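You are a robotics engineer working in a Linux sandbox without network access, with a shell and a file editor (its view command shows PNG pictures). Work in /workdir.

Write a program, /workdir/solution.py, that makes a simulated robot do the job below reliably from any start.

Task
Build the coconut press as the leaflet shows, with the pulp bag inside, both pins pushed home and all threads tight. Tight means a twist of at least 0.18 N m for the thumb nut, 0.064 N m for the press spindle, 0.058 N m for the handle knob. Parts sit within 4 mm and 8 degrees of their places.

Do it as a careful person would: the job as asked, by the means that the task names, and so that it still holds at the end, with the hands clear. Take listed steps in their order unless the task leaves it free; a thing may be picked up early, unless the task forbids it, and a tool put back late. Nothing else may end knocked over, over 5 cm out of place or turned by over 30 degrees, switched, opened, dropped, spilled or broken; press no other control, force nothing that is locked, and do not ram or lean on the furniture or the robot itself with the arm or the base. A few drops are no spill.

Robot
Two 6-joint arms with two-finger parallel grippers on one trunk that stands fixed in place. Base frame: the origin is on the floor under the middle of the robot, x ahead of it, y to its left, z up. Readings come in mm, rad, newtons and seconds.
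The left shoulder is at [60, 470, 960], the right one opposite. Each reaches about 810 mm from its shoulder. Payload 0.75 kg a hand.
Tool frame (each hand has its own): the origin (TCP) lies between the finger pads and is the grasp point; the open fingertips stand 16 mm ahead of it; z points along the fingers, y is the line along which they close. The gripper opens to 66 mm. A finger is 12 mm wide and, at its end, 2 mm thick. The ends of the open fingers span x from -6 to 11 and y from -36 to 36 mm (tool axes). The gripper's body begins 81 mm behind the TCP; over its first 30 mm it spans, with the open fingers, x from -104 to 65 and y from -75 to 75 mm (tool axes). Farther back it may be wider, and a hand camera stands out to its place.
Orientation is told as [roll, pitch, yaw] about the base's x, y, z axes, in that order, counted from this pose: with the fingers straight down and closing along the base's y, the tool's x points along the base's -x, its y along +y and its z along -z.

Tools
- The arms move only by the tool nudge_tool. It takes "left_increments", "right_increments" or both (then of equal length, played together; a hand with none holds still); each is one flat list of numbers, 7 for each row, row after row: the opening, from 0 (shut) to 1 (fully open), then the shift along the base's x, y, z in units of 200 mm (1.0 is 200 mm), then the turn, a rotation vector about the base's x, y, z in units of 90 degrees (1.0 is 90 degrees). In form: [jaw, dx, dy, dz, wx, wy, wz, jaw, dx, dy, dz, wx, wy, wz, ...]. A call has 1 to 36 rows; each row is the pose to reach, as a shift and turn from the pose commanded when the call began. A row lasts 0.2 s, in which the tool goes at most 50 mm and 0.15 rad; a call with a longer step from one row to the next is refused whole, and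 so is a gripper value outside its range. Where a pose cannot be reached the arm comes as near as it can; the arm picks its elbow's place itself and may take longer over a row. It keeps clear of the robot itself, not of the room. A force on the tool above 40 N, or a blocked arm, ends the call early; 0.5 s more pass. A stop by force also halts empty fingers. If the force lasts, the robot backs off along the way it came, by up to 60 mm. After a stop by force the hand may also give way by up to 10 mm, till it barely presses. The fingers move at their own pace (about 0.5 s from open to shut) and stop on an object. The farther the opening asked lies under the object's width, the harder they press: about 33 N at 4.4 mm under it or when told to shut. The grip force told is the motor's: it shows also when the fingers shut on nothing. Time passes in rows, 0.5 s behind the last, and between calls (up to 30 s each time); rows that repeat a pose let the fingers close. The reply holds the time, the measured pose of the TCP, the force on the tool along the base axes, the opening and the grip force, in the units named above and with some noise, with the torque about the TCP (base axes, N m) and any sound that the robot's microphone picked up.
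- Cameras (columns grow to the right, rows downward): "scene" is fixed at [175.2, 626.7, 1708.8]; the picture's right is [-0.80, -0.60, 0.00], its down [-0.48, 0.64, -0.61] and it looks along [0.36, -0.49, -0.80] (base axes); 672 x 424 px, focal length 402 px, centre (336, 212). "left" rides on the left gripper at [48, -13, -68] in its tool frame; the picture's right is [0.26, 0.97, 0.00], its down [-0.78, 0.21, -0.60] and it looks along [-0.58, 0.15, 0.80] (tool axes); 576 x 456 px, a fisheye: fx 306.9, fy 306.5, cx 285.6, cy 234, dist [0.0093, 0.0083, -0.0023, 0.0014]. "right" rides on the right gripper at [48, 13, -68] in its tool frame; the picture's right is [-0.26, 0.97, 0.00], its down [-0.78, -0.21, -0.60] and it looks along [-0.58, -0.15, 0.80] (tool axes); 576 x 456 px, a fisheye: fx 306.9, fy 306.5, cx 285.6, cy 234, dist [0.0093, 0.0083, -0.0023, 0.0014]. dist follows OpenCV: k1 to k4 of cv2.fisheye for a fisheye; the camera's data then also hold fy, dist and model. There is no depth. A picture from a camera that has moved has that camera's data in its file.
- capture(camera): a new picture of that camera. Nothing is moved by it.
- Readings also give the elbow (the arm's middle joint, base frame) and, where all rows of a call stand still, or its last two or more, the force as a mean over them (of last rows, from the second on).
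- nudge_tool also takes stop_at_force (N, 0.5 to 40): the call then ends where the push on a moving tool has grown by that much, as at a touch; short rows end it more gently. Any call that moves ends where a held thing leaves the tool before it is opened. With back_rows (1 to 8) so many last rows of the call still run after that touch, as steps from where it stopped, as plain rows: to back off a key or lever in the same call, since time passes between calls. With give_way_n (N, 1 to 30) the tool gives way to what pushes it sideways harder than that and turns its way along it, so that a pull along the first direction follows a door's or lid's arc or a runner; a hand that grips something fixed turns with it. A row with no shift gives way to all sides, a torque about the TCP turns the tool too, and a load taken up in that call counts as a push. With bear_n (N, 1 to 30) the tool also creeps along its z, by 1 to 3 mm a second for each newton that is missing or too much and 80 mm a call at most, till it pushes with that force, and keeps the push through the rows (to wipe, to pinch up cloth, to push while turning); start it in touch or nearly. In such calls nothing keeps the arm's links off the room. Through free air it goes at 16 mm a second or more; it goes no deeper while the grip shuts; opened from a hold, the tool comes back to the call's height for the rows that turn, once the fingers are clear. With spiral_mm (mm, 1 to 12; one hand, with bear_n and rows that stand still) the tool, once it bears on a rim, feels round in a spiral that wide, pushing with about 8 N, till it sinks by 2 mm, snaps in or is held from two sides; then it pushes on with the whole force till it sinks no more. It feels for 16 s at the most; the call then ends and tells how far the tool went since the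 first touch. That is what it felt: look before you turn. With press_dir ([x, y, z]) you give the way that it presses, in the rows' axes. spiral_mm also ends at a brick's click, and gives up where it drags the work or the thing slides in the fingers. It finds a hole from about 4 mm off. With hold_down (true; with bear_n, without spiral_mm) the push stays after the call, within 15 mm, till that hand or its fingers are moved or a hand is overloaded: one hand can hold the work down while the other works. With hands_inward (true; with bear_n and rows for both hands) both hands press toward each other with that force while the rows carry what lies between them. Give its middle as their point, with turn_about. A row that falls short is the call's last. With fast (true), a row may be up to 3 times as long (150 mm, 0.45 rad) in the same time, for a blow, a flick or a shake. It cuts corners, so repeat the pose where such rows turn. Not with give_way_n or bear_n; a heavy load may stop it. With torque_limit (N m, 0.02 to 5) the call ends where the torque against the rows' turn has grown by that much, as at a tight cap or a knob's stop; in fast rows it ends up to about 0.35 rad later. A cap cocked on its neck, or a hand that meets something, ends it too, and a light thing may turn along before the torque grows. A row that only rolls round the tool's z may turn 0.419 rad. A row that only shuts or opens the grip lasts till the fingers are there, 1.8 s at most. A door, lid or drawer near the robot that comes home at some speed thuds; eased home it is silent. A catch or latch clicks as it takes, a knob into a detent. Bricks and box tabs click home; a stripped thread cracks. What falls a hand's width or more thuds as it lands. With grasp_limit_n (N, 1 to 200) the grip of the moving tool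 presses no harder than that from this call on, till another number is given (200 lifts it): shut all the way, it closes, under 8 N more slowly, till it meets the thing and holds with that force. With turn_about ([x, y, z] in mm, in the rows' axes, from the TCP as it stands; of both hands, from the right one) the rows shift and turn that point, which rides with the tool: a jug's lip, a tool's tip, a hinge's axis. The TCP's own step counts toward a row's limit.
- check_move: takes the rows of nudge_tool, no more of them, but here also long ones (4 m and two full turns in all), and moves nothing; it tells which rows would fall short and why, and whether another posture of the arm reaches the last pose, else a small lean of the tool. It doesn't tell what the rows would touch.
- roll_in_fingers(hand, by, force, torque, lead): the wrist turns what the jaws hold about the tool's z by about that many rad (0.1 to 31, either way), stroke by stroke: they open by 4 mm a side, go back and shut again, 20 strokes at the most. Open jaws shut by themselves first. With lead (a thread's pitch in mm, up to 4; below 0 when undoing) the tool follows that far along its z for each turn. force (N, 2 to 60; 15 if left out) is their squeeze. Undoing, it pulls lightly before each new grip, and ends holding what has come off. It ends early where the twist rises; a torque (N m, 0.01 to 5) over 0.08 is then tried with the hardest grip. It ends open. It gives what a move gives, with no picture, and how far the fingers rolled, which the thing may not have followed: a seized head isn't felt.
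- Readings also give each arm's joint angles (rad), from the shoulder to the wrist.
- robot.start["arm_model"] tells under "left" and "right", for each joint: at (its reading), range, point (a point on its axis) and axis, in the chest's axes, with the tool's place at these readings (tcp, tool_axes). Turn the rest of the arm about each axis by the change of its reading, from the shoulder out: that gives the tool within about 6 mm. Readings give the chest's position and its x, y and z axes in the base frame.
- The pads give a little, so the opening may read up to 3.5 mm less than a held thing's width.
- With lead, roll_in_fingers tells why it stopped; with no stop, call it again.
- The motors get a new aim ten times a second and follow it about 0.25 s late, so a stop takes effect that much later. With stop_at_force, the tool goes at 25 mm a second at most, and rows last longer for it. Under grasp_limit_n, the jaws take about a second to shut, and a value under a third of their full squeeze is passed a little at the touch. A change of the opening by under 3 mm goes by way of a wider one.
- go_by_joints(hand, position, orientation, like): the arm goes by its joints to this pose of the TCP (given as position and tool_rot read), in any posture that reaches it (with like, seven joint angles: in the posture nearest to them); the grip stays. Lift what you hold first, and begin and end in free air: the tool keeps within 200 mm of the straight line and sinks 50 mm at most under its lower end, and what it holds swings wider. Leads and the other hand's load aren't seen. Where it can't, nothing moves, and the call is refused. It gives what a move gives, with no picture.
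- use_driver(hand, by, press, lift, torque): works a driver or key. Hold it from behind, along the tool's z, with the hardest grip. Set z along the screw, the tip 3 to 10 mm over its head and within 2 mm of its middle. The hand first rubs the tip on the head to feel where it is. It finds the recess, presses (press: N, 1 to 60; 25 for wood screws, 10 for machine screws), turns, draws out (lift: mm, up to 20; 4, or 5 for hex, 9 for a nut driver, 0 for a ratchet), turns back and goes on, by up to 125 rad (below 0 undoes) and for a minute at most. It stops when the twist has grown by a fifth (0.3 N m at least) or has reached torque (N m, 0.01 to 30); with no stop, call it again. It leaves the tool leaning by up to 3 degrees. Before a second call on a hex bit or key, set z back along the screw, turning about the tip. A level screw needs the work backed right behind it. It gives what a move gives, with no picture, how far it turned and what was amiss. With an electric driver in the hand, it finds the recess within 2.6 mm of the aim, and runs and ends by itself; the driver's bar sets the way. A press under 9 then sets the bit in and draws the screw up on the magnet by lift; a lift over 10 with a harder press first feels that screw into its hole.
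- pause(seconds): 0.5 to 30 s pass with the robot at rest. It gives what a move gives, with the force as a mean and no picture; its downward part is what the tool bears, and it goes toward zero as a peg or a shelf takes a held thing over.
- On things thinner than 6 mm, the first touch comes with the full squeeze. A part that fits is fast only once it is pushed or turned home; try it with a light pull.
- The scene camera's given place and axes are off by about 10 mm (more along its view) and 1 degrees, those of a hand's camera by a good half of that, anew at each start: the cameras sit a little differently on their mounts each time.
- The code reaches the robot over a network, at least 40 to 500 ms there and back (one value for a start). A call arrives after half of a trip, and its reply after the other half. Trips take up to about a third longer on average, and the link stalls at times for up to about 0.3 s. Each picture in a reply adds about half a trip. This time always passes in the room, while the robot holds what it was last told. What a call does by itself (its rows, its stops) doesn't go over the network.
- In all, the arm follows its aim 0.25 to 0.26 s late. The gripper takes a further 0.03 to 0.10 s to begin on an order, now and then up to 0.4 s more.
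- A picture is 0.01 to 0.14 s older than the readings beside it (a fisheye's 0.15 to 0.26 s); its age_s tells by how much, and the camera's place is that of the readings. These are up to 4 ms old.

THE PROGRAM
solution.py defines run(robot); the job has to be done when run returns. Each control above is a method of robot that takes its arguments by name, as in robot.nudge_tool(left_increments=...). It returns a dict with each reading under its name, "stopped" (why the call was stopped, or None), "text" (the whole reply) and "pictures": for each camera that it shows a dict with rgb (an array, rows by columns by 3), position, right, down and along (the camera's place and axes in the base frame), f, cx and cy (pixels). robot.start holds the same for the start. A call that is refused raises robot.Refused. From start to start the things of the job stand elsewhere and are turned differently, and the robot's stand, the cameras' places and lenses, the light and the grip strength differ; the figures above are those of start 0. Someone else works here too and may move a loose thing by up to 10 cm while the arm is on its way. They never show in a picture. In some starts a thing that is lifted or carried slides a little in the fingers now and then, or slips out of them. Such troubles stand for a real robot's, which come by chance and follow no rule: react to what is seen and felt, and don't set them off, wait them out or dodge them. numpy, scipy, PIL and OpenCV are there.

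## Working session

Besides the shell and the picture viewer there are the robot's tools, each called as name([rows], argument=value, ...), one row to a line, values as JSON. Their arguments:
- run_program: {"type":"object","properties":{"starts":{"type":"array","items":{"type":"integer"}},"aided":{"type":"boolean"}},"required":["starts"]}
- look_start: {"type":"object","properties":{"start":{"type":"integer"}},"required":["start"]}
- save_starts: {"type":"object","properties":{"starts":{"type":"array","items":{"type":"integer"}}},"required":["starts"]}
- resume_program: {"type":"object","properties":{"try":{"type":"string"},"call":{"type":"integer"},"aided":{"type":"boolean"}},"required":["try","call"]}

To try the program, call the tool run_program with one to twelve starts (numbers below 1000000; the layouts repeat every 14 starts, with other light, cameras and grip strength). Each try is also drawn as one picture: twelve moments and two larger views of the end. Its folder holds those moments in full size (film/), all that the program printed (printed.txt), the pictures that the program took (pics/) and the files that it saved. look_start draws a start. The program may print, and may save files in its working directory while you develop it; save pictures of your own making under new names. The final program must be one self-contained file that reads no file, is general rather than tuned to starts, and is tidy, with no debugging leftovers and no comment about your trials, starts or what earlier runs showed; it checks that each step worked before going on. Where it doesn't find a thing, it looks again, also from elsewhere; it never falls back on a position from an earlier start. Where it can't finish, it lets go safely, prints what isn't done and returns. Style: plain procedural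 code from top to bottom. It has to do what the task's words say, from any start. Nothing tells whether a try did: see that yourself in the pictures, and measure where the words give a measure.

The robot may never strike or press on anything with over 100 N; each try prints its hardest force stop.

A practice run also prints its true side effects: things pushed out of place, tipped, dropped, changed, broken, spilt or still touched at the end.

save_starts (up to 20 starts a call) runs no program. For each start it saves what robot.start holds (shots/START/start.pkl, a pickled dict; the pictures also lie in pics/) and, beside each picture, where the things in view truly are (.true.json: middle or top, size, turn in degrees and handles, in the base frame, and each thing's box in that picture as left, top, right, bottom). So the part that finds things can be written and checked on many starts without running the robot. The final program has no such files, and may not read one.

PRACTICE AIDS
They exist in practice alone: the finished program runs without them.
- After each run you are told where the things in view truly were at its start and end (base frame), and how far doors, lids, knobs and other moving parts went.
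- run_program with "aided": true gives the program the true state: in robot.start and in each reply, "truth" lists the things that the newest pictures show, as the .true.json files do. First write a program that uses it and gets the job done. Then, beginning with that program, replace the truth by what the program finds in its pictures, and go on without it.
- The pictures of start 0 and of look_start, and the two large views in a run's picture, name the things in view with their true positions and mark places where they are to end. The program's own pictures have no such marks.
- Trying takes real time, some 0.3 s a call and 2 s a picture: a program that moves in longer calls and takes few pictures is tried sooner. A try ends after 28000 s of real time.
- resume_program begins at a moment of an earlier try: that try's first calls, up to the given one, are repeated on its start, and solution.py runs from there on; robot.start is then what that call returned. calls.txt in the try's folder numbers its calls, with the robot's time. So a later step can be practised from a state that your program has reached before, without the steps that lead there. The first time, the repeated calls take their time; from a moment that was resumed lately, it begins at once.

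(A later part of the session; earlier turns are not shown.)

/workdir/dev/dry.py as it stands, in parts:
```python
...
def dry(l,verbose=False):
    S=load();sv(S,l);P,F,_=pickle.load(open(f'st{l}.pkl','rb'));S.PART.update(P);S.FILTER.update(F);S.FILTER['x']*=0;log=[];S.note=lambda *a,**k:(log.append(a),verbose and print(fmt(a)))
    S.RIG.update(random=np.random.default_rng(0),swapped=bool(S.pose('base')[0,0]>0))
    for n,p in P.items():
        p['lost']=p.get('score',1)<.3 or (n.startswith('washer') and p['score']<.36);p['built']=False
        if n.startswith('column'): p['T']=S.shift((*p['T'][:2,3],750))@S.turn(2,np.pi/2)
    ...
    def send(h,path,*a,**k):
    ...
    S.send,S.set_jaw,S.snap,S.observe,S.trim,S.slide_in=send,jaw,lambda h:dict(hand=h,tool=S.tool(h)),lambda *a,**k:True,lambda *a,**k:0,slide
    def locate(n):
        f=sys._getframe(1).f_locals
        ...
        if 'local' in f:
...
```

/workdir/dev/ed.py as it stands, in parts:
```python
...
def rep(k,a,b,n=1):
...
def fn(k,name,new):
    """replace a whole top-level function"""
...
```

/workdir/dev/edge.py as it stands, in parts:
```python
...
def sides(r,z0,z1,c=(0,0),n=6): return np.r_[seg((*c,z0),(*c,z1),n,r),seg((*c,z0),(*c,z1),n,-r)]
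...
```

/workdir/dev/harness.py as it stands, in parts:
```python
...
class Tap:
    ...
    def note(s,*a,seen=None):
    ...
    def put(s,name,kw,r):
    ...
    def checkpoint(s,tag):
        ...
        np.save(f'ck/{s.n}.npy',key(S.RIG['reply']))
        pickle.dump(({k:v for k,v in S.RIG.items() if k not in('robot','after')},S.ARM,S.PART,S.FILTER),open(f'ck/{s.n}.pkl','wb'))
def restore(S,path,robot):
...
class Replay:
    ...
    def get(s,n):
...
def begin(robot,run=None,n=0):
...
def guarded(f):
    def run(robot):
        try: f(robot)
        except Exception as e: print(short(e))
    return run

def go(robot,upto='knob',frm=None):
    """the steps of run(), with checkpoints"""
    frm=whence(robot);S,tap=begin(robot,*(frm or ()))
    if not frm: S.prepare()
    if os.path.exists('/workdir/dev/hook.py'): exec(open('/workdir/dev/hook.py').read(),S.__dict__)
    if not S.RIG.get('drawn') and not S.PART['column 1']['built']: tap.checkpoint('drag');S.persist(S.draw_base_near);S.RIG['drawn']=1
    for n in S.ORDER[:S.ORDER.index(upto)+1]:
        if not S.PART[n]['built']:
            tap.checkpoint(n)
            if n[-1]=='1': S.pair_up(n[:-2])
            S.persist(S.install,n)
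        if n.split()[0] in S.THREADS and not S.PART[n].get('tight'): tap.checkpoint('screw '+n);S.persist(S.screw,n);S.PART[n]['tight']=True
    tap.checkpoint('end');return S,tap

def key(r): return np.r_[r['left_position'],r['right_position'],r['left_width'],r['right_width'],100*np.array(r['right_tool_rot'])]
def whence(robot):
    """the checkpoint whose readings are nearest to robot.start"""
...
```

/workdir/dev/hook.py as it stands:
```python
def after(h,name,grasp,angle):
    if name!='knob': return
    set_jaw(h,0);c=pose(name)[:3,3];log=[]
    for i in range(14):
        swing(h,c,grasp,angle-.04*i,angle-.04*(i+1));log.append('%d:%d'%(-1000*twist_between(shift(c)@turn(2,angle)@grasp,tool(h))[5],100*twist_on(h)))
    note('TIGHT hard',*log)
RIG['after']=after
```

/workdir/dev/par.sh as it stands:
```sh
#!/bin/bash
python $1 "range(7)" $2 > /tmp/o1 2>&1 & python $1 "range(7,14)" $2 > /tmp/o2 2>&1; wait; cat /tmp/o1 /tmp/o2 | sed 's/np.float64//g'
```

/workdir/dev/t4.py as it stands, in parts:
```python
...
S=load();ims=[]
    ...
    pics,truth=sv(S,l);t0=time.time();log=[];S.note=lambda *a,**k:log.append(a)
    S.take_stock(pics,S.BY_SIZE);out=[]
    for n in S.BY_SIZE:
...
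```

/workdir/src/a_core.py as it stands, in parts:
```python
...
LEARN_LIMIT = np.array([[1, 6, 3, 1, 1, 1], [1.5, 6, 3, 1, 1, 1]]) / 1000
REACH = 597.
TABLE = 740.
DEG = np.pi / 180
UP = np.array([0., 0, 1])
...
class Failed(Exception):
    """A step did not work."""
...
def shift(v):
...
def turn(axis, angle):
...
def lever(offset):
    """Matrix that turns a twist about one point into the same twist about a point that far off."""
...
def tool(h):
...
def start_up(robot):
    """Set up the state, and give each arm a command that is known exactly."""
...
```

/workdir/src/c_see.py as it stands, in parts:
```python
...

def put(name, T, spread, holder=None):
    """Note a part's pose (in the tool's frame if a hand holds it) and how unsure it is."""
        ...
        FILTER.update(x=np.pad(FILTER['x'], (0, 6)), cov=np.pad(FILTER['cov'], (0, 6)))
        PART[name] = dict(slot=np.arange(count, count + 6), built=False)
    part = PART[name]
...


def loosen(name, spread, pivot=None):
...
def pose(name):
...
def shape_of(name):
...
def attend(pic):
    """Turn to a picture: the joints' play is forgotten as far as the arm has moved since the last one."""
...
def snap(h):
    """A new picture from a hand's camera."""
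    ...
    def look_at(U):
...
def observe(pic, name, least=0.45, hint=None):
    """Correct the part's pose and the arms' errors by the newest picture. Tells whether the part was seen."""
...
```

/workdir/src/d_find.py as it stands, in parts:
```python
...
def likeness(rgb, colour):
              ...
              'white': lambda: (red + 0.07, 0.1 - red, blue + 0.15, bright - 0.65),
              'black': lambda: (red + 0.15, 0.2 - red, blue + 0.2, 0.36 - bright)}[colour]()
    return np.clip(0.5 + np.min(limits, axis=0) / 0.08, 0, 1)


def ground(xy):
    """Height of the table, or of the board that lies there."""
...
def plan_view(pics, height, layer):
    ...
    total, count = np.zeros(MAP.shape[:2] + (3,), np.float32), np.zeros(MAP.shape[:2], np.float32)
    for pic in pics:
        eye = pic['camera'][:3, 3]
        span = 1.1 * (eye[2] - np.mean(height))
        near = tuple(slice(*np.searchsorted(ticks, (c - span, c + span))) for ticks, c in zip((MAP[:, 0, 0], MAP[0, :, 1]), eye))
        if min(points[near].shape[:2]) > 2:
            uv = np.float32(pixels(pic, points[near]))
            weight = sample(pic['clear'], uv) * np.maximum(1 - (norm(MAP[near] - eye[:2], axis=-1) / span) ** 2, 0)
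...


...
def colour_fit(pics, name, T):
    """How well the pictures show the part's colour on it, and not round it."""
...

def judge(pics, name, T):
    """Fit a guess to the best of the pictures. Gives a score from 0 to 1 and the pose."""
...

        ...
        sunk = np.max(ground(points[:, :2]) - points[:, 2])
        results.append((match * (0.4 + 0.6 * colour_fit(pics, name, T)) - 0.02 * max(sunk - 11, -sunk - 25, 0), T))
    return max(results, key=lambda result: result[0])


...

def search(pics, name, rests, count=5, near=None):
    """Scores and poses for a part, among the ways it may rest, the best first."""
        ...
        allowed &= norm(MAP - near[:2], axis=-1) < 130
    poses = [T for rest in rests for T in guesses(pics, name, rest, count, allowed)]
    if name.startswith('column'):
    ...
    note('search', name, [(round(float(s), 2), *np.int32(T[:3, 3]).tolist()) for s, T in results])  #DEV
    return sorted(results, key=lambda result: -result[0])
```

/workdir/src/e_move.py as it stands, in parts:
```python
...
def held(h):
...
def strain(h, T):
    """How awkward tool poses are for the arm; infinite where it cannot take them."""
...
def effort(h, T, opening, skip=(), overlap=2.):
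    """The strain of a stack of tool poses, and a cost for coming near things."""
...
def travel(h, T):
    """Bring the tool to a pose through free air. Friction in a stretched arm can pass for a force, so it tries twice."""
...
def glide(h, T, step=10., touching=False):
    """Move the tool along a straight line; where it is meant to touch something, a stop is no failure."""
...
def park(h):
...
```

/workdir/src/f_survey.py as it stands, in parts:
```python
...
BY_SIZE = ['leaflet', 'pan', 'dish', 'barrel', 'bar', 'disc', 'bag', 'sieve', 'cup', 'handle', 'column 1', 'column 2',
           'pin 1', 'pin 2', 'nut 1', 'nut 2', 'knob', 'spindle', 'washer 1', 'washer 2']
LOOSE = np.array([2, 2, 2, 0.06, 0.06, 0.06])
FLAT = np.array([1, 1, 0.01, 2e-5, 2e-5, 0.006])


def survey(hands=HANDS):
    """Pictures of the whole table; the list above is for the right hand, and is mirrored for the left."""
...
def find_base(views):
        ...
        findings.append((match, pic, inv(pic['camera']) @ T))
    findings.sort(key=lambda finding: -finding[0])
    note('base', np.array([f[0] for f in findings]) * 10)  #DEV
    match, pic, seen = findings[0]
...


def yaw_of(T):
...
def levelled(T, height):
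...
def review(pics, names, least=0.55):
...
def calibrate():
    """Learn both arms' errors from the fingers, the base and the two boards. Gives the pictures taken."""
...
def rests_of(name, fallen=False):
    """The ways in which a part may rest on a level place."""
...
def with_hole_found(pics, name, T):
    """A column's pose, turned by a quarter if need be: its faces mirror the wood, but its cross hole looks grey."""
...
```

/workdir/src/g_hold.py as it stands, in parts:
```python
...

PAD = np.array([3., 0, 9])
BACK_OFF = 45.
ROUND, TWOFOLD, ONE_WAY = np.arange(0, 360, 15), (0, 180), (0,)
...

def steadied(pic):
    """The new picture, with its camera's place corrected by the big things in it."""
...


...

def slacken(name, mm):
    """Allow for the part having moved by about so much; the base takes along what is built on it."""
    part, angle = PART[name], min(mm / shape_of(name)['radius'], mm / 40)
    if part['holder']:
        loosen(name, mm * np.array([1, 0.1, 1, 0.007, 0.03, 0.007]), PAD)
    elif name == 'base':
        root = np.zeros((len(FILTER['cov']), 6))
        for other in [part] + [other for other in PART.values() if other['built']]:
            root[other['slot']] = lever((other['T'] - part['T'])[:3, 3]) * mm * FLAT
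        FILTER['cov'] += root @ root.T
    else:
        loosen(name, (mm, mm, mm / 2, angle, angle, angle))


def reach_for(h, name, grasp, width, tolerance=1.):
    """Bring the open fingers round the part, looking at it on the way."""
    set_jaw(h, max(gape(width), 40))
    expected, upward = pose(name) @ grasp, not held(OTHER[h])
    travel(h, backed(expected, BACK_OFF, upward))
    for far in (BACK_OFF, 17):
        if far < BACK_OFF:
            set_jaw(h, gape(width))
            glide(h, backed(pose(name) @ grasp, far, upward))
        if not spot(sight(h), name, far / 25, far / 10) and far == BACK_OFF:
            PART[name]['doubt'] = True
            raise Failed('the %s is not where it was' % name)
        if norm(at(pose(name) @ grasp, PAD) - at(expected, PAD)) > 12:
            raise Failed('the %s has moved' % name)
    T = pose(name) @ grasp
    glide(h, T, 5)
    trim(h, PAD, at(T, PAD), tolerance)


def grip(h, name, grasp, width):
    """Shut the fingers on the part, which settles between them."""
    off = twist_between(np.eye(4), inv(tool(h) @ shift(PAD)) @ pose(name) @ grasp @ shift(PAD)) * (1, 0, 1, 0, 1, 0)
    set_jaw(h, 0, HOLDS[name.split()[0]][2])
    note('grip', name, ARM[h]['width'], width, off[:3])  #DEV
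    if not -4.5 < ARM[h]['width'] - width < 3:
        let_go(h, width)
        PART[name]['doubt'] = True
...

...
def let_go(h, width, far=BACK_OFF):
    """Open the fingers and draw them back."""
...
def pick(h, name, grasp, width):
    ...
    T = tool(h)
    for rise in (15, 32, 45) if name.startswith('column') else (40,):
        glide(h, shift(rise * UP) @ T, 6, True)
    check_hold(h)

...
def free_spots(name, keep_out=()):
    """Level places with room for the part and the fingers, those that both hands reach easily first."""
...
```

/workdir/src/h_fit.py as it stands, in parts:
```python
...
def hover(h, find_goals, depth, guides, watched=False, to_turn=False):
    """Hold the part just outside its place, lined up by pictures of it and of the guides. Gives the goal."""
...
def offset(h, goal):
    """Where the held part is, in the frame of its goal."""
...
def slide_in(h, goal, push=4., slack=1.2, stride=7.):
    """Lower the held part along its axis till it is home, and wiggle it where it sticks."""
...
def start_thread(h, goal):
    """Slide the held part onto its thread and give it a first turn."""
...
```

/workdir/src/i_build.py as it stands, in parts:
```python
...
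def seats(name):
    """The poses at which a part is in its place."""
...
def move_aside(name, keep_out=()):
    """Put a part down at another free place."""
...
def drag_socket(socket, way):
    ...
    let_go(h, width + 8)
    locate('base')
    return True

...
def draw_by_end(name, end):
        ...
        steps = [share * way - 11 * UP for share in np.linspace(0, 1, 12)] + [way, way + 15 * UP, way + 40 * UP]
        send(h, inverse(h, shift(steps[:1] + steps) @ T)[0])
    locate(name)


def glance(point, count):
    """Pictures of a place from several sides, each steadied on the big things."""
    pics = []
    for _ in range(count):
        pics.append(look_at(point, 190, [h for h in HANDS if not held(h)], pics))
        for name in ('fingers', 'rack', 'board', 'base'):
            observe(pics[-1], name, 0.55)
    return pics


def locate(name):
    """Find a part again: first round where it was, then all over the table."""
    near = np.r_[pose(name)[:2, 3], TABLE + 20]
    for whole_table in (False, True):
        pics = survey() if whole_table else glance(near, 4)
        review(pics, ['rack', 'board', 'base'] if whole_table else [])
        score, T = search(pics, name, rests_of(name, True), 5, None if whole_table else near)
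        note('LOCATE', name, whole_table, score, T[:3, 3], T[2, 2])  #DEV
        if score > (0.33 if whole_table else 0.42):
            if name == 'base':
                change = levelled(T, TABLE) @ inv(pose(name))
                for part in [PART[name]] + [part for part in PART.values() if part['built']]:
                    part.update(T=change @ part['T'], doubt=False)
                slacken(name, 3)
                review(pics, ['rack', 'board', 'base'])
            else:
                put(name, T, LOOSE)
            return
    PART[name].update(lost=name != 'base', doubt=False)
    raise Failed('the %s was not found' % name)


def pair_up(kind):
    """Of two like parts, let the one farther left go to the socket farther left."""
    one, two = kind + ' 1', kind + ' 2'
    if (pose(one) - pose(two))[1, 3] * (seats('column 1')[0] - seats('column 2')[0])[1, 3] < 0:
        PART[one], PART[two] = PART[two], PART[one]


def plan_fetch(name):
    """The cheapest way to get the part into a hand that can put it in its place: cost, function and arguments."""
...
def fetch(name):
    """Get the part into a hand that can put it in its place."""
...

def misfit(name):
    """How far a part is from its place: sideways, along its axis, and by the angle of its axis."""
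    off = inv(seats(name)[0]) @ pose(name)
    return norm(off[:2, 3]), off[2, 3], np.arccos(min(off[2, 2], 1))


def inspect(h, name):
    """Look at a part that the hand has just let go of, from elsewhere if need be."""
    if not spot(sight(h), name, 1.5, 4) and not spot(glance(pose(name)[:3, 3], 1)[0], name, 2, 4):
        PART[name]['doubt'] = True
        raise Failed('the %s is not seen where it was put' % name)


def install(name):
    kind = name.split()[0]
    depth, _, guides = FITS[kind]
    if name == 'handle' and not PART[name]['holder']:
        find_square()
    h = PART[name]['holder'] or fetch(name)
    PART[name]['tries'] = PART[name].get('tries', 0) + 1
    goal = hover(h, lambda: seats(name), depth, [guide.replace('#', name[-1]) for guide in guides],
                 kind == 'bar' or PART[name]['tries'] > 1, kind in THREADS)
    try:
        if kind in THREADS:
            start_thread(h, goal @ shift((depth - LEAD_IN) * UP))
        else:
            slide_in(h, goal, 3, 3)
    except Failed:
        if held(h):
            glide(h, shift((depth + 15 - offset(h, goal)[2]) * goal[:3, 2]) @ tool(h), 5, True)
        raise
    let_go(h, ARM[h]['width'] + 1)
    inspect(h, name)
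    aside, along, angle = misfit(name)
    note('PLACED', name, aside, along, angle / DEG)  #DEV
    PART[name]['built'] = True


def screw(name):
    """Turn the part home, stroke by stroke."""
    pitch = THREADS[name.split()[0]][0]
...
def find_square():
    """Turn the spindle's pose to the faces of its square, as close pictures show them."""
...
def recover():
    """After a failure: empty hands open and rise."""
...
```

View /workdir/pics/a.png

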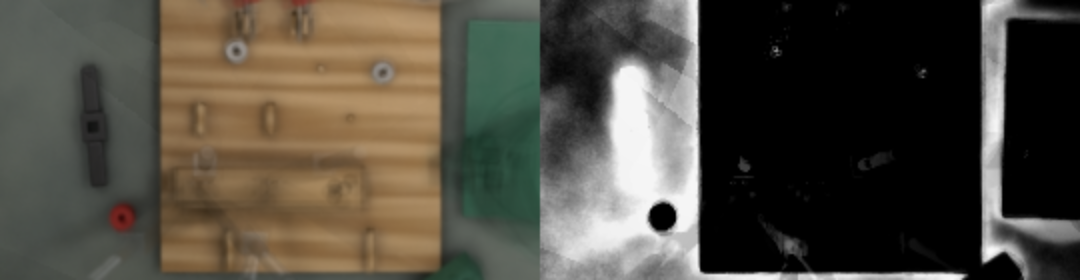

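```bash
cd /workdir/dev; python - <<'EOF'
from ed import *
rep('d',"(red + 0.15, 0.2 - red, blue + 0.2, 0.36 - bright)","(red + 0.06, 0.2 - red, blue + 0.11, 0.38 - bright)")
rep('d',"""        results.append((match * (0.4 + 0.6 * colour_fit(pics, name, T)) - 0.02 * max(sunk - 11, -sunk - 25, 0), T))""",
"""        afloat = (-sunk - 25) * (norm((T - pose('base'))[:2, 3]) > 125)
        results.append((match * (0.4 + 0.6 * colour_fit(pics, name, T)) - 0.02 * max(sunk - 11, afloat, 0), T))""")
rep('d',"max(results, key=lambda result: result[0])","ranked(results)[0]");rep('d',"sorted(results, key=lambda result: -result[0])","ranked(results)")
rep('d',"def judge(","def ranked(results):\n    return sorted(results, key=lambda result: -result[0])\n\n\ndef judge(")
rep('d',"def search(pics, name, rests, count=5, near=None):","def search(pics, name, rests, near=None):");rep('d',"rest, count, allowed)]","rest, 6 if near is None else 4, allowed)]")
rep('f',"    findings.sort(key=lambda finding: -finding[0])\n","    findings = ranked(findings)\n")
fn('i','glance','');fn('i','locate','');fn('g','steadied','');fn('g','sight','');fn('g','spot','');fn('g','slacken','')
s=open('../src/c_see.py').read().rstrip('\n')+'''


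def slacken(name, mm):
    """Allow for the part having moved by about so much; the base takes along what is built on it."""
    part, angle = PART[name], min(mm / shape_of(name)['radius'], mm / 40)
    if part['holder']:
        loosen(name, mm * np.array([1, 0.1, 1, 0.007, 0.03, 0.007]), PAD)
    elif name == 'base':
        root = np.zeros((len(FILTER['cov']), 6))
        for other in [part] + [other for other in PART.values() if other['built']]:
            root[other['slot']] = lever((other['T'] - part['T'])[:3, 3]) * mm * FLAT
        FILTER['cov'] += root @ root.T
    else:
        loosen(name, (mm, mm, mm / 2, angle, angle, angle))


def spot(pic, name, *steps):
    """Look for a part in a picture, allowing step by step for its having moved by about so many mm."""
    for mm in steps:
        before = FILTER['cov'].copy()
        slacken(name, mm)
        if observe(pic, name, (0.55 if name == 'base' else 0.45) + 0.12 * (mm < steps[-1])):
            return True
        FILTER['cov'] = before
    return False


def steadied(pic):
    """The new picture, with its camera's place corrected by the big things in it."""
    for name in ('fingers', 'rack', 'board'):
        observe(pic, name, 0.55)
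    pic['base'] = not PART['base']['doubt'] and spot(pic, 'base', 0.7, 4)
    if PART['bar']['built'] and not PART['base']['doubt']:
        pic['base'] |= observe(pic, 'bar', 0.55)
    return pic


def sight(h):
    return steadied(snap(h))

'''
open('../src/c_see.py','w').write(s)
rep('g',"PAD = np.array([3., 0, 9])\n","");rep('f',"LOOSE = np.array([2, 2, 2, 0.06, 0.06, 0.06])\nFLAT = np.array([1, 1, 0.01, 2e-5, 2e-5, 0.006])\n","")
rep('a',"REACH = 597.\n","REACH = 597.\nPAD = np.array([3., 0, 9])\n")
rep('c',"def put(name,","LOOSE = np.array([2, 2, 2, 0.06, 0.06, 0.06])\nFLAT = np.array([1, 1, 0.01, 2e-5, 2e-5, 0.006])\n\n\ndef put(name,")
rep('c',"built=False)","built=False, tries=0)")
fn('f','take_stock','''
def glance(point, count):
    """Pictures of a place from several sides."""
    pics = []
    for _ in range(count):
        pics.append(steadied(look_at(point, 170, [h for h in HANDS if not held(h)], pics)))
    return pics


def look_round(name, poses):
    """Search close pictures for a part, at and round the given poses. Gives the best score and pose."""
    pics = glance(at(poses[0], shape_of(name)['paint'].mean(0)), 4)
    found = search(pics, name, rests_of(name, True), poses[0][:3, 3]) + [judge(pics, name, T) for T in poses]
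    score, T = ranked(found)[0]
    note('LOCATE', name, score, T[:3, 3], T[2, 2])  #DEV
    return score, with_hole_found(pics, name, T) if name.startswith('column') else T, pics


def locate(name, poses=(), pics=None):
    """Find a part: round the given poses, else all over the table, with a close look at the likeliest places."""
    found = [look_round(name, poses)] if len(poses) else [(0,)]
    if found[0][0] < SURE:
        pics = pics or review(survey(), ['rack', 'board', 'base'])
        for score, T in search(pics, name, rests_of(name, True))[:3]:
            if ranked(found)[0][0] < SURE and score > 0.22 and min(norm(T[:3, 3] - SHOULDER[h]) for h in HANDS) < 820:
                found.append(look_round(name, [T]))
    if ranked(found)[0][0] < (SURE if name.startswith('washer') else 0.3):
        PART[name].update(lost=name != 'base' and not PART[name]['built'], doubt=False)
        return False
    _, T, pics = ranked(found)[0]
    if name == 'base':
        change = levelled(T, TABLE) @ inv(pose(name))
        for part in [PART[name]] + [part for part in PART.values() if part['built']]:
            part.update(T=change @ part['T'], doubt=False)
        slacken(name, 3)
        review(pics, ['rack', 'board', 'base'])
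    else:
        put(name, T, LOOSE)
    return True


def take_stock():
    """Find all parts, and look closely at those that are in doubt. One that lies hidden is sought when it is needed."""
    pics, unsure = calibrate(), []
    for name in BY_SIZE:
        score, T = search(pics, name, rests_of(name))[0]
        put(name, with_hole_found(pics, name, T) if name.startswith('column') else T, LOOSE)
        PART[name]['lost'] = score < 0.25
        if score < SURE and name != 'leaflet':
            note('STOCK', name, score)  #DEV
            unsure.append(name)
    for name in unsure:
        locate(name, pics=review(pics, []))
    RIG['swapped'] = bool(pose('base')[0, 0] > 0)
''')
rep('f',"""    for pic in pics:
        attend(pic)


def find_boards""","""    for pic in pics:
        attend(pic)
    return pics


def find_boards""")
rep('f',"'washer 1', 'washer 2']\n","'washer 1', 'washer 2']\nSURE = 0.43\n")
rep('i',"    locate('base')\n","    locate('base', [pose('base')])\n");rep('i',"@ T)[0])\n    locate(name)","@ T)[0])\n    locate(name, [pose(name)])")
rep('g',"""    for rise in (15, 32, 45) if name.startswith('column') else (40,):
        glide(h, shift(rise * UP) @ T, 6, True)
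""","""    for far in np.linspace(0, norm(way), 4 if name.startswith('column') or aside < 8 else 2)[1:]:
        glide(h, shift(far * way / norm(way)) @ T, 6, True)
""")
rep('g',"""    grip(h, name, grasp, width)
    T = tool(h)
""","""    grip(h, name, grasp, width)
    T, (aside, along, _) = tool(h), misfit(name)
    way = seats(name)[0][:3, 2] * max(FITS[name.split()[0]][0] + 18 - along, 15) if aside < 8 < 15 + along else 43 * UP
""")
rep('g',"T, (aside, along, _) = tool(h), misfit(name)","T, (aside, along, _) = tool(h), misfit(name) if PART[name]['tries'] else (np.inf,) * 3");rep('g',"aside < 8 < 15 + along","aside < 8")
fn('i','misfit','''
def misfit(name):
    """How far a part is from its place: sideways, along its axis, and by angle."""
    off = inv(seats(name)[0]) @ pose(name)
    middle = at(off, (0, 0, shape_of(name)['edges'][:, 2].max() / 2))
    return norm(middle[:2]), off[2, 3], np.hypot(np.arccos(min(off[2, 2], 1)), (name == 'pan') * yaw_of(off))


def is_seated(name):
    """Whether the part is in its place, or on its thread. Parts that have play there are held to a closer measure."""
    kind, (aside, along, angle) = name.split()[0], misfit(name)
    has_play = kind in ('cup', 'sieve', 'pan', 'dish', 'barrel', 'bag', 'disc')
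    return (not PART[name]['holder'] and aside < (3 if has_play else 4.5) and angle < 7 * DEG
            and -5 < along < (FITS[kind][0] - 1.5 if kind in THREADS else 3.5))
''')
fn('i','install','''
def install(name):
    """Bring a part to its place; the other hand's camera helps with the bar, which hides the studs, and after a failure."""
    kind = name.split()[0]
    depth, _, guides = FITS[kind]
    if name == 'handle' and not PART[name]['holder']:
        find_square()
    h = PART[name]['holder'] or fetch(name)
    goal = hover(h, lambda: seats(name), depth, [guide.replace('#', name[-1]) for guide in guides],
                 kind == 'bar' or PART[name]['tries'] > 0, kind in THREADS)
    PART[name]['tries'] += 1
    try:
        if kind in THREADS:
            start_thread(h, goal @ shift((depth - LEAD_IN) * UP))
        else:
            slide_in(h, goal, 3, 3)
    except Failed:
        if held(h):
            glide(h, shift((depth + 15 - offset(h, goal)[2]) * goal[:3, 2]) @ tool(h), 5, True)
        raise
    let_go(h, ARM[h]['width'] + 1)
    inspect(h, name)
    note('PLACED', name, *misfit(name)[:2], misfit(name)[2] / DEG)  #DEV
    if not is_seated(name):
        PART[name]['doubt'] = True
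        raise Failed('the %s does not sit in its place' % name)
''')
fn('i','prepare','')
fn('i','persist','''
def build_in(name):
    """One step of the leaflet."""
    if not is_seated(name):
        install(name)
    PART[name]['built'] = True
    if name.split()[0] in THREADS:
        RIG.get('check', lambda *a: 0)('screw ' + name)  #DEV
        screw(name)


def likely_poses(name):
    """Where to begin looking for a part: where it was, or below if it fell, or in its place if it was near that."""
    T = pose(name)
    poses = [levelled(T, ground(T[None, :2, 3])[0]) if PART[name]['lost'] else T]
    return seats(name) + poses if PART[name]['tries'] and misfit(name)[0] < 12 else poses


def persist(step, *arguments):
    """Do a step; after a failure, look again for what is in doubt and try anew."""
    for attempt in range(6):
        try:
            if attempt:
                recover()
            for name, part in list(PART.items()):
                if part['doubt'] or (part['lost'] and name in arguments):
                    if not locate(name, likely_poses(name) if part['doubt'] else ()) and name in arguments:
                        raise Failed('the %s was not found' % name)
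            return step(*arguments)
        except Failed as trouble:
            note('FAILED', trouble)  #DEV
            last = trouble
    raise last


def lay_down(h):
    """Lay what the hand holds on a free place of the table."""
    name = held(h)
    turns = turn(2, DEG * ROUND[::2])
    rests = (turns[:, None] @ rests_of(name, True)[-1] @ turns).reshape(-1, 4, 4)
    tools = np.vstack([shift(rise * UP) @ place @ rests @ inv(PART[name]['T']) for place in free_spots(name) for rise in (1, 8)])
    cost = effort(h, tools, ARM[h]['width'] + 8, (name,)) + strain(h, shift(30 * UP) @ tools) + tools[:, 2, 3] / 2
    if not np.isfinite(cost.min()):
        raise Failed('there is no place to lay down the %s' % name)
    travel(h, shift(30 * UP) @ tools[cost.argmin()])
    glide(h, tools[cost.argmin()], 5, True)
    let_go(h, ARM[h]['width'] + 1)


def stand_clear():
    for h in HANDS:
        if held(h):
            lay_down(h)
    for h in sorted(HANDS, key=lambda h: -tool(h)[2, 3]):
        park(h)
''')
fn('i','run','''
def run(robot):
    start_up(robot)
    to_do = list(ORDER)
    try:
        persist(take_stock)
        persist(draw_base_near)
        for name in ORDER:
            if name.endswith('1'):
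                pair_up(name[:-2])
            persist(build_in, name)
            to_do.remove(name)
    except Failed as trouble:
        print('Stopped: %s. Not done: %s.' % (trouble, ', '.join(to_do)))
        recover()
    try:
        persist(stand_clear)
    except Failed as trouble:
        print('The hands are not clear: %s.' % trouble)
''')
rep('g',"""            PART[name]['doubt'] = True
            raise Failed('the %s is not where it was' % name)""","""            PART['base']['doubt'], PART[name]['doubt'] = PART[name]['built'], not PART[name]['holder']
            raise Failed('the %s is not where it was' % name)""")
s=open('harness.py').read();a=s.index("def go(");b=s.index("def key(")
s=s[:a]+'''def go(robot,upto='knob',frm=None):
    """the steps of run(), with checkpoints"""
    frm=whence(robot);S,tap=begin(robot,*(frm or ()));S.RIG['check']=tap.checkpoint
    for p in S.PART.values(): p.setdefault('tries',0)
    if os.path.exists('/workdir/dev/hook.py'): exec(open('/workdir/dev/hook.py').read(),S.__dict__)
    if not frm: S.persist(S.take_stock)
    if not S.RIG.get('drawn'): tap.checkpoint('drag');S.persist(S.draw_base_near);S.RIG['drawn']=1
    for n in S.ORDER[:S.ORDER.index(upto)+1]:
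        if not S.PART[n].get('tight' if n.split()[0] in S.THREADS else 'built'):
            tap.checkpoint(n)
            if n[-1]=='1' and not S.PART[n]['built']: S.pair_up(n[:-2])
            S.persist(S.build_in,n);S.PART[n]['tight']=True
    S.persist(S.stand_clear);tap.checkpoint('end');return S,tap

'''+s[b:].replace("XX","")
s=s.replace("('robot','after')","('robot','after','check')")
open('harness.py','w').write(s)
s=open('dry.py').read().replace("def locate(n):","def locate(n,*a):").replace("p['built']=False","p['built']=False;p['tries']=0");open('dry.py','w').write(s)
EOF
cat off.py t4.py why.py | cut -c1-330
```

```text
from harness import *
from sheet import sheet,label
def runof(l): return f'0{"09" if l<12 else "10"}_start{l+14}'
def survey_pics(S,l):
    R=Replay(runof(l),S);S.start_up(R);pics=[];truth={}
    while R.n+1<len(R.L):
        n,kw,_=R.L[R.n+1]
        if n=='capture': pics.append(S.snap(kw['camera']));truth.update({(t['name'],round(t['centre'][0]/6),round(t['centre'][1]/6)):t for t in R.truth})
        else: S.take_reply(R.nudge_tool())
    return pics,list(truth.values())
def overlay(S,pic,items,scale=2,crop=None):
    im=cv2.resize(pic['rgb'],None,fx=scale,fy=scale,interpolation=cv2.INTER_CUBIC)
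    for k,(name,T) in enumerate(items):
        for u in S.expected_edges(pic,name,T)[0]: cv2.circle(im,(int(((u[0]+.5)*scale-.5)*8),int(((u[1]+.5)*scale-.5)*8)),7,[(255,0,255),(0,60,255),(255,255,0)][k%3],-1,cv2.LINE_AA,3)
    if crop is not None: im=im[max(0,int(crop[1]*scale)):int(crop[3]*scale),max(0,int(crop[0]*scale)):int(crop[2]*scale)]
    return im
def sv(S,l):
    pics,truth,A,P,F=pickle.load(open(f'/workdir/dev/sv{l}.pkl','rb'));S.ARM.update(A);S.PART.clear();S.PART.update(P);S.FILTER.update(F);return pics,truth
def crops(S,pics,P,n=2,half=40,scale=3):
    """n best crops round a point"""
    P=np.array([P],float);ok=[p for p in pics if S.sample(p['clear'],S.pixels(p,P))[0]]
    ok.sort(key=lambda p:S.norm(p['camera'][:3,3]-P));out=[]
    for p in ok[:n]:
        u=S.pixels(p,P)[0];out.append(cv2.resize(cv2.getRectSubPix(p['rgb'],(2*half,2*half),tuple(map(float,u))),None,fx=scale,fy=scale,interpolation=cv2.INTER_CUBIC))
    return out
def side(S,p,T,r,z0,z1,k=4,name=None):
    """picture laid on the plane through the part's axis that faces the camera; ticks every 10 mm"""
    e=S.at(S.inv(T),p['camera'][:3,3]);u=np.cross([0,0,1],e);u/=S.norm(u)
    a,z=np.arange(-r,r,1/k),np.arange(z1,z0,-1/k)
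    im=cv2.remap(p['rgb'],np.float32(S.pixels(p,S.apply(T,a[None,:,None]*u+z[:,None,None]*S.UP))),None,cv2.INTER_CUBIC)
    for t in range(-(-z0//10)*10,z1,10): y=int((z1-t)*k);im[y:y+1,:10]=255;im[y:y+1,int(r*k)-1:int(r*k)+2]=(255,0,255);cv2.putText(im,str(t),(10,y+4),0,.35,(255,255,0))
    for t in range(-(r//10)*10,r,10): im[:8,int((t+r)*k)]=255
    cv2.putText(im,'el%d'%np.degrees(np.arctan2(e[2]-(z0+z1)/2,S.norm(e[:2]))),(30,20),0,.4,(255,0,255))
    return im
def pack(ims,W=1200,out='/workdir/pics/a.png'):
    rows=[[]]
    for i in ims:
        if sum(j.shape[1] for j in rows[-1])+i.shape[1]>W: rows.append([])
        rows[-1].append(i)
    R=[np.hstack([np.pad(i,((0,max(j.shape[0] for j in r)-i.shape[0]),(0,0),(0,0))) for i in r]) for r in rows if r];w=max(r.shape[1] for r in R)
    cv2.imwrite(out,np.vstack([np.pad(r,((0,0),(0,w-r.shape[1]),(0,0))) for r in R])[...,::-1])
def seen_pics(S,run,pred):
    """(pic,name,T,match,call) for logged sightings"""
    n0=int(open(rundir(run)+'/n0').read());seen={}
    for s in stream(rundir(run)+'/seen.pkl'):
        if pred(s): seen.setdefault(s[0],[]).append(s)
    out=[];w={}
    for n,(name,kw,r) in enumerate(calls(run,False),n0):
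        if 'left_width' in r: w={h:r[h+'_width'] for h in S.HANDS}
        if name=='capture' and n in seen and len(seen[n])<8:
            h=kw['camera'];p=dict(r['pictures'][h]);T=S.shift(p['position']);T[:3,:3]=S.Rotation.from_matrix(np.c_[p['right'],p['down'],p['along']]).as_matrix()
            p.update(hand=h,width=w[h],read=S.inverse(h,T@S.inv(S.camera_mount(h,np.zeros(6))))[0],rgb=cv2.GaussianBlur(cv2.imdecode(p['rgb'],1),(0,0),.6));S.attend(p)
            for s in seen[n]: out.append((dict(p,camera=s[4]),s[1],s[3],s[2],n))
    return out
def flat(S,p,T,a0,a1,b0,b1,k):
    """picture laid on the x-y plane of T"""
    a,b=np.arange(a0,a1,1/k),np.arange(b1,b0,-1/k)
    im=cv2.remap(p['rgb'],np.float32(S.pixels(p,S.apply(T,np.stack(np.broadcast_arrays(a[None],b[:,None],0),-1)))),None,cv2.INTER_CUBIC);im=np.uint8(255*(im/255)**.7)
    for t in range(-(-b0//10)*10,b1,10): y=int((b1-t)*k);im[y:y+1,:10]=255;cv2.putText(im,str(t),(10,y+4),0,.35,(255,255,0))
    for t in range(-(-a0//10)*10,a1,10): im[:8,int((t-a0)*k)]=255
    return im
from off import *
S=load();ims=[]
for l in eval(sys.argv[1]):
    pics,truth=sv(S,l);t0=time.time();log=[];S.note=lambda *a,**k:log.append(a)
    S.take_stock(pics,S.BY_SIZE);out=[]
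    for n in S.BY_SIZE:
        f=S.shape_of(n);c=S.at(S.pose(n),(0,0,(f['solids'][:,5].min()+f['solids'][:,6].max())/2))
        d=[S.norm((c-t['centre'])) for t in truth if n.split()[0] in t['name'].split()]
        out.append('%s%d%s'%(n[:3],100*S.PART[n]['score'],'(!%d)'%min(d) if d and min(d)>19 else ''))
    print(l,*out,[(round(a[1],1),round(a[2],1)) for a in log if a[0]=='hole'],[round(S.yaw_of(S.pose('column '+k))*57.3) for k in '12'],round(time.time()-t0))
    for p in pics: p.pop('grain',0)
    pickle.dump((S.PART,S.FILTER,log),open(f'st{l}.pkl','wb'))
from dry import *
for l,n in eval(sys.argv[1]):
    S,log=dry(l);S.draw_base_near()
    for m in S.ORDER[:S.ORDER.index(n)]:
        if m[-1]=='1': S.pair_up(m[:-2])
        S.put(m,S.seats(m)[0],S.LOOSE)
    if n[-1]=='1': S.pair_up(n[:-2])
    g=S.seats(n)[0];tl=S.HOLDS[n.split()[0]][1];print(l,n,S.pose(n)[:3,3],round(S.yaw_of(S.pose(n))*57.3),'->',g[:3,3],round(S.yaw_of(g)*57.3),'near',[(m,int(d)) for m in S.PART if m!=n and not S.PART[m]['lost'] for d in [S.distance(S.apply(S.inv(S.pose(m))@S.pose(n),S.shape_of(n)['edges'][:,:3]),S.shape_of(m)['solids'][m in('ra
    for h in S.HANDS:
        for w,T,lift in (('pick',S.pose(n),45*S.UP),('put',g,g[:3,2]*(S.FITS[n.split()[0]][0]+20))):
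            c=S.grasp_costs(h,n,T,lift).min(0)
            if np.isfinite(c).any(): print('  ',h,w,np.isfinite(c).sum(),[(int(k//len(tl)),int(tl[k%len(tl)]),int(c[k])) for k in np.argsort(c)[:5] if np.isfinite(c[k])])
            else:
                ps,ws,own=S.grasps(n);U=(T@ps).reshape(-1,4,4);st=S.strain(h,U)+S.strain(h,S.backed(U,45))+S.strain(h,S.shift(lift)@U);ok=np.isfinite(st)
                if ok.any():
                    old=S.PART[n];S.PART[n]=dict(old,T=T);G=S.gaps_to_room(*S.balls(h,S.inverse(h,U[ok])[0],ws[0]+7));S.PART[n]=old;k=G.min(0).argmax()
                    print('  ',h,w,'blocked',ok.sum(),(['table','wall','trunk']+[m for m in S.PART if not S.PART[m]['lost']])[G[:,k].argmin()],G[:,k].min().round(1))
```

```bash
cd /workdir/dev; python - <<'EOF'
from ed import *
s=open('t4.py').read().replace("S.take_stock(pics,S.BY_SIZE);out=[]","out=[]\n    for p in pics: p['other arm']=(np.zeros((1,1,3)),np.ones(1))\n    for n in S.BY_SIZE: sc,T=S.search(pics,n,S.rests_of(n))[0];S.put(n,S.with_hole_found(pics,n,T) if n[:3]=='col' else T,S.LOOSE);S.PART[n].update(score=sc,lost=sc<.25)").replace("out.append('%s%d%s'","(S.PART[n]['score']<.48 or d and min(d)>19) and out.append('%s%d%s'").replace(",[(round(a[1],1),round(a[2],1)) for a in log if a[0]=='hole'],[round(S.yaw_of(S.pose('column '+k))*57.3) for k in '12']","");open('t4.py','w').write(s)
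rep('i',"""                        raise Failed('the %s was not found' % name)
""","""                        if attempt == 0 and name.startswith('washer'):
                            move_aside('handle', [('handle', pose('handle'))])
                        raise Failed('the %s was not found' % name)
""")
EOF
bash par.sh t4.py 2>&1 | sort -n | tr '\n' '|'; echo; python why.py "[(8,'handle'),(11,'pan'),(1,'bar')]"
```

```text
0 cup45 nut64(!388) kno45 34|1 pan67(!21) cup44 nut83(!515) was39 37|2 cup44 was36(!227) was32(!175) 38|3 38|4 bar45 35|5 pan65(!19) cup44 spi43 36|6 bar42 cup47 38|7 bar46 cup36 35|8 nut83(!211) spi35 37|9 pan68(!28) nut73(!419) 37|10 pan60(!20) 38|11 pan62(!26) cup46 nut71(!106) 36|12 36|13 was25(!257) 35|Traceback (most recent call last):
  File "/workdir/dev/why.py", line 3, in <module>
    S,log=dry(l);S.draw_base_near()
                 ~~~~~~~~~~~~~~~~^^
  File "/workdir/src/i_build.py", line 98, in draw_base_near
    move_aside(name, [('base', T) for T in lane])
    ~~~~~~~~~~^^^^^^^^^^^^^^^^^^^^^^^^^^^^^^^^^^^
  File "/workdir/src/i_build.py", line 52, in move_aside
    carry(name, *plan)
    ~~~~~^^^^^^^^^^^^^
  File "/workdir/src/i_build.py", line 41, in carry
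    pick(h, name, grasp, width)
    ~~~~^^^^^^^^^^^^^^^^^^^^^^^
  File "/workdir/src/g_hold.py", line 146, in pick
    reach_for(h, name, grasp, width)
    ~~~~~~~~~^^^^^^^^^^^^^^^^^^^^^^^
  File "/workdir/src/g_hold.py", line 95, in reach_for
    if not spot(sight(h), name, far / 25, far / 10) and far == BACK_OFF:
                ~~~~~^^^
  File "/workdir/src/c_see.py", line 321, in sight
    return steadied(snap(h))
  File "/workdir/src/c_see.py", line 314, in steadied
    pic['base'] = not PART['base']['doubt'] and spot(pic, 'base', 0.7, 4)
                      ~~~~~~~~~~~~^^^^^^^^^
KeyError: 'doubt'
```

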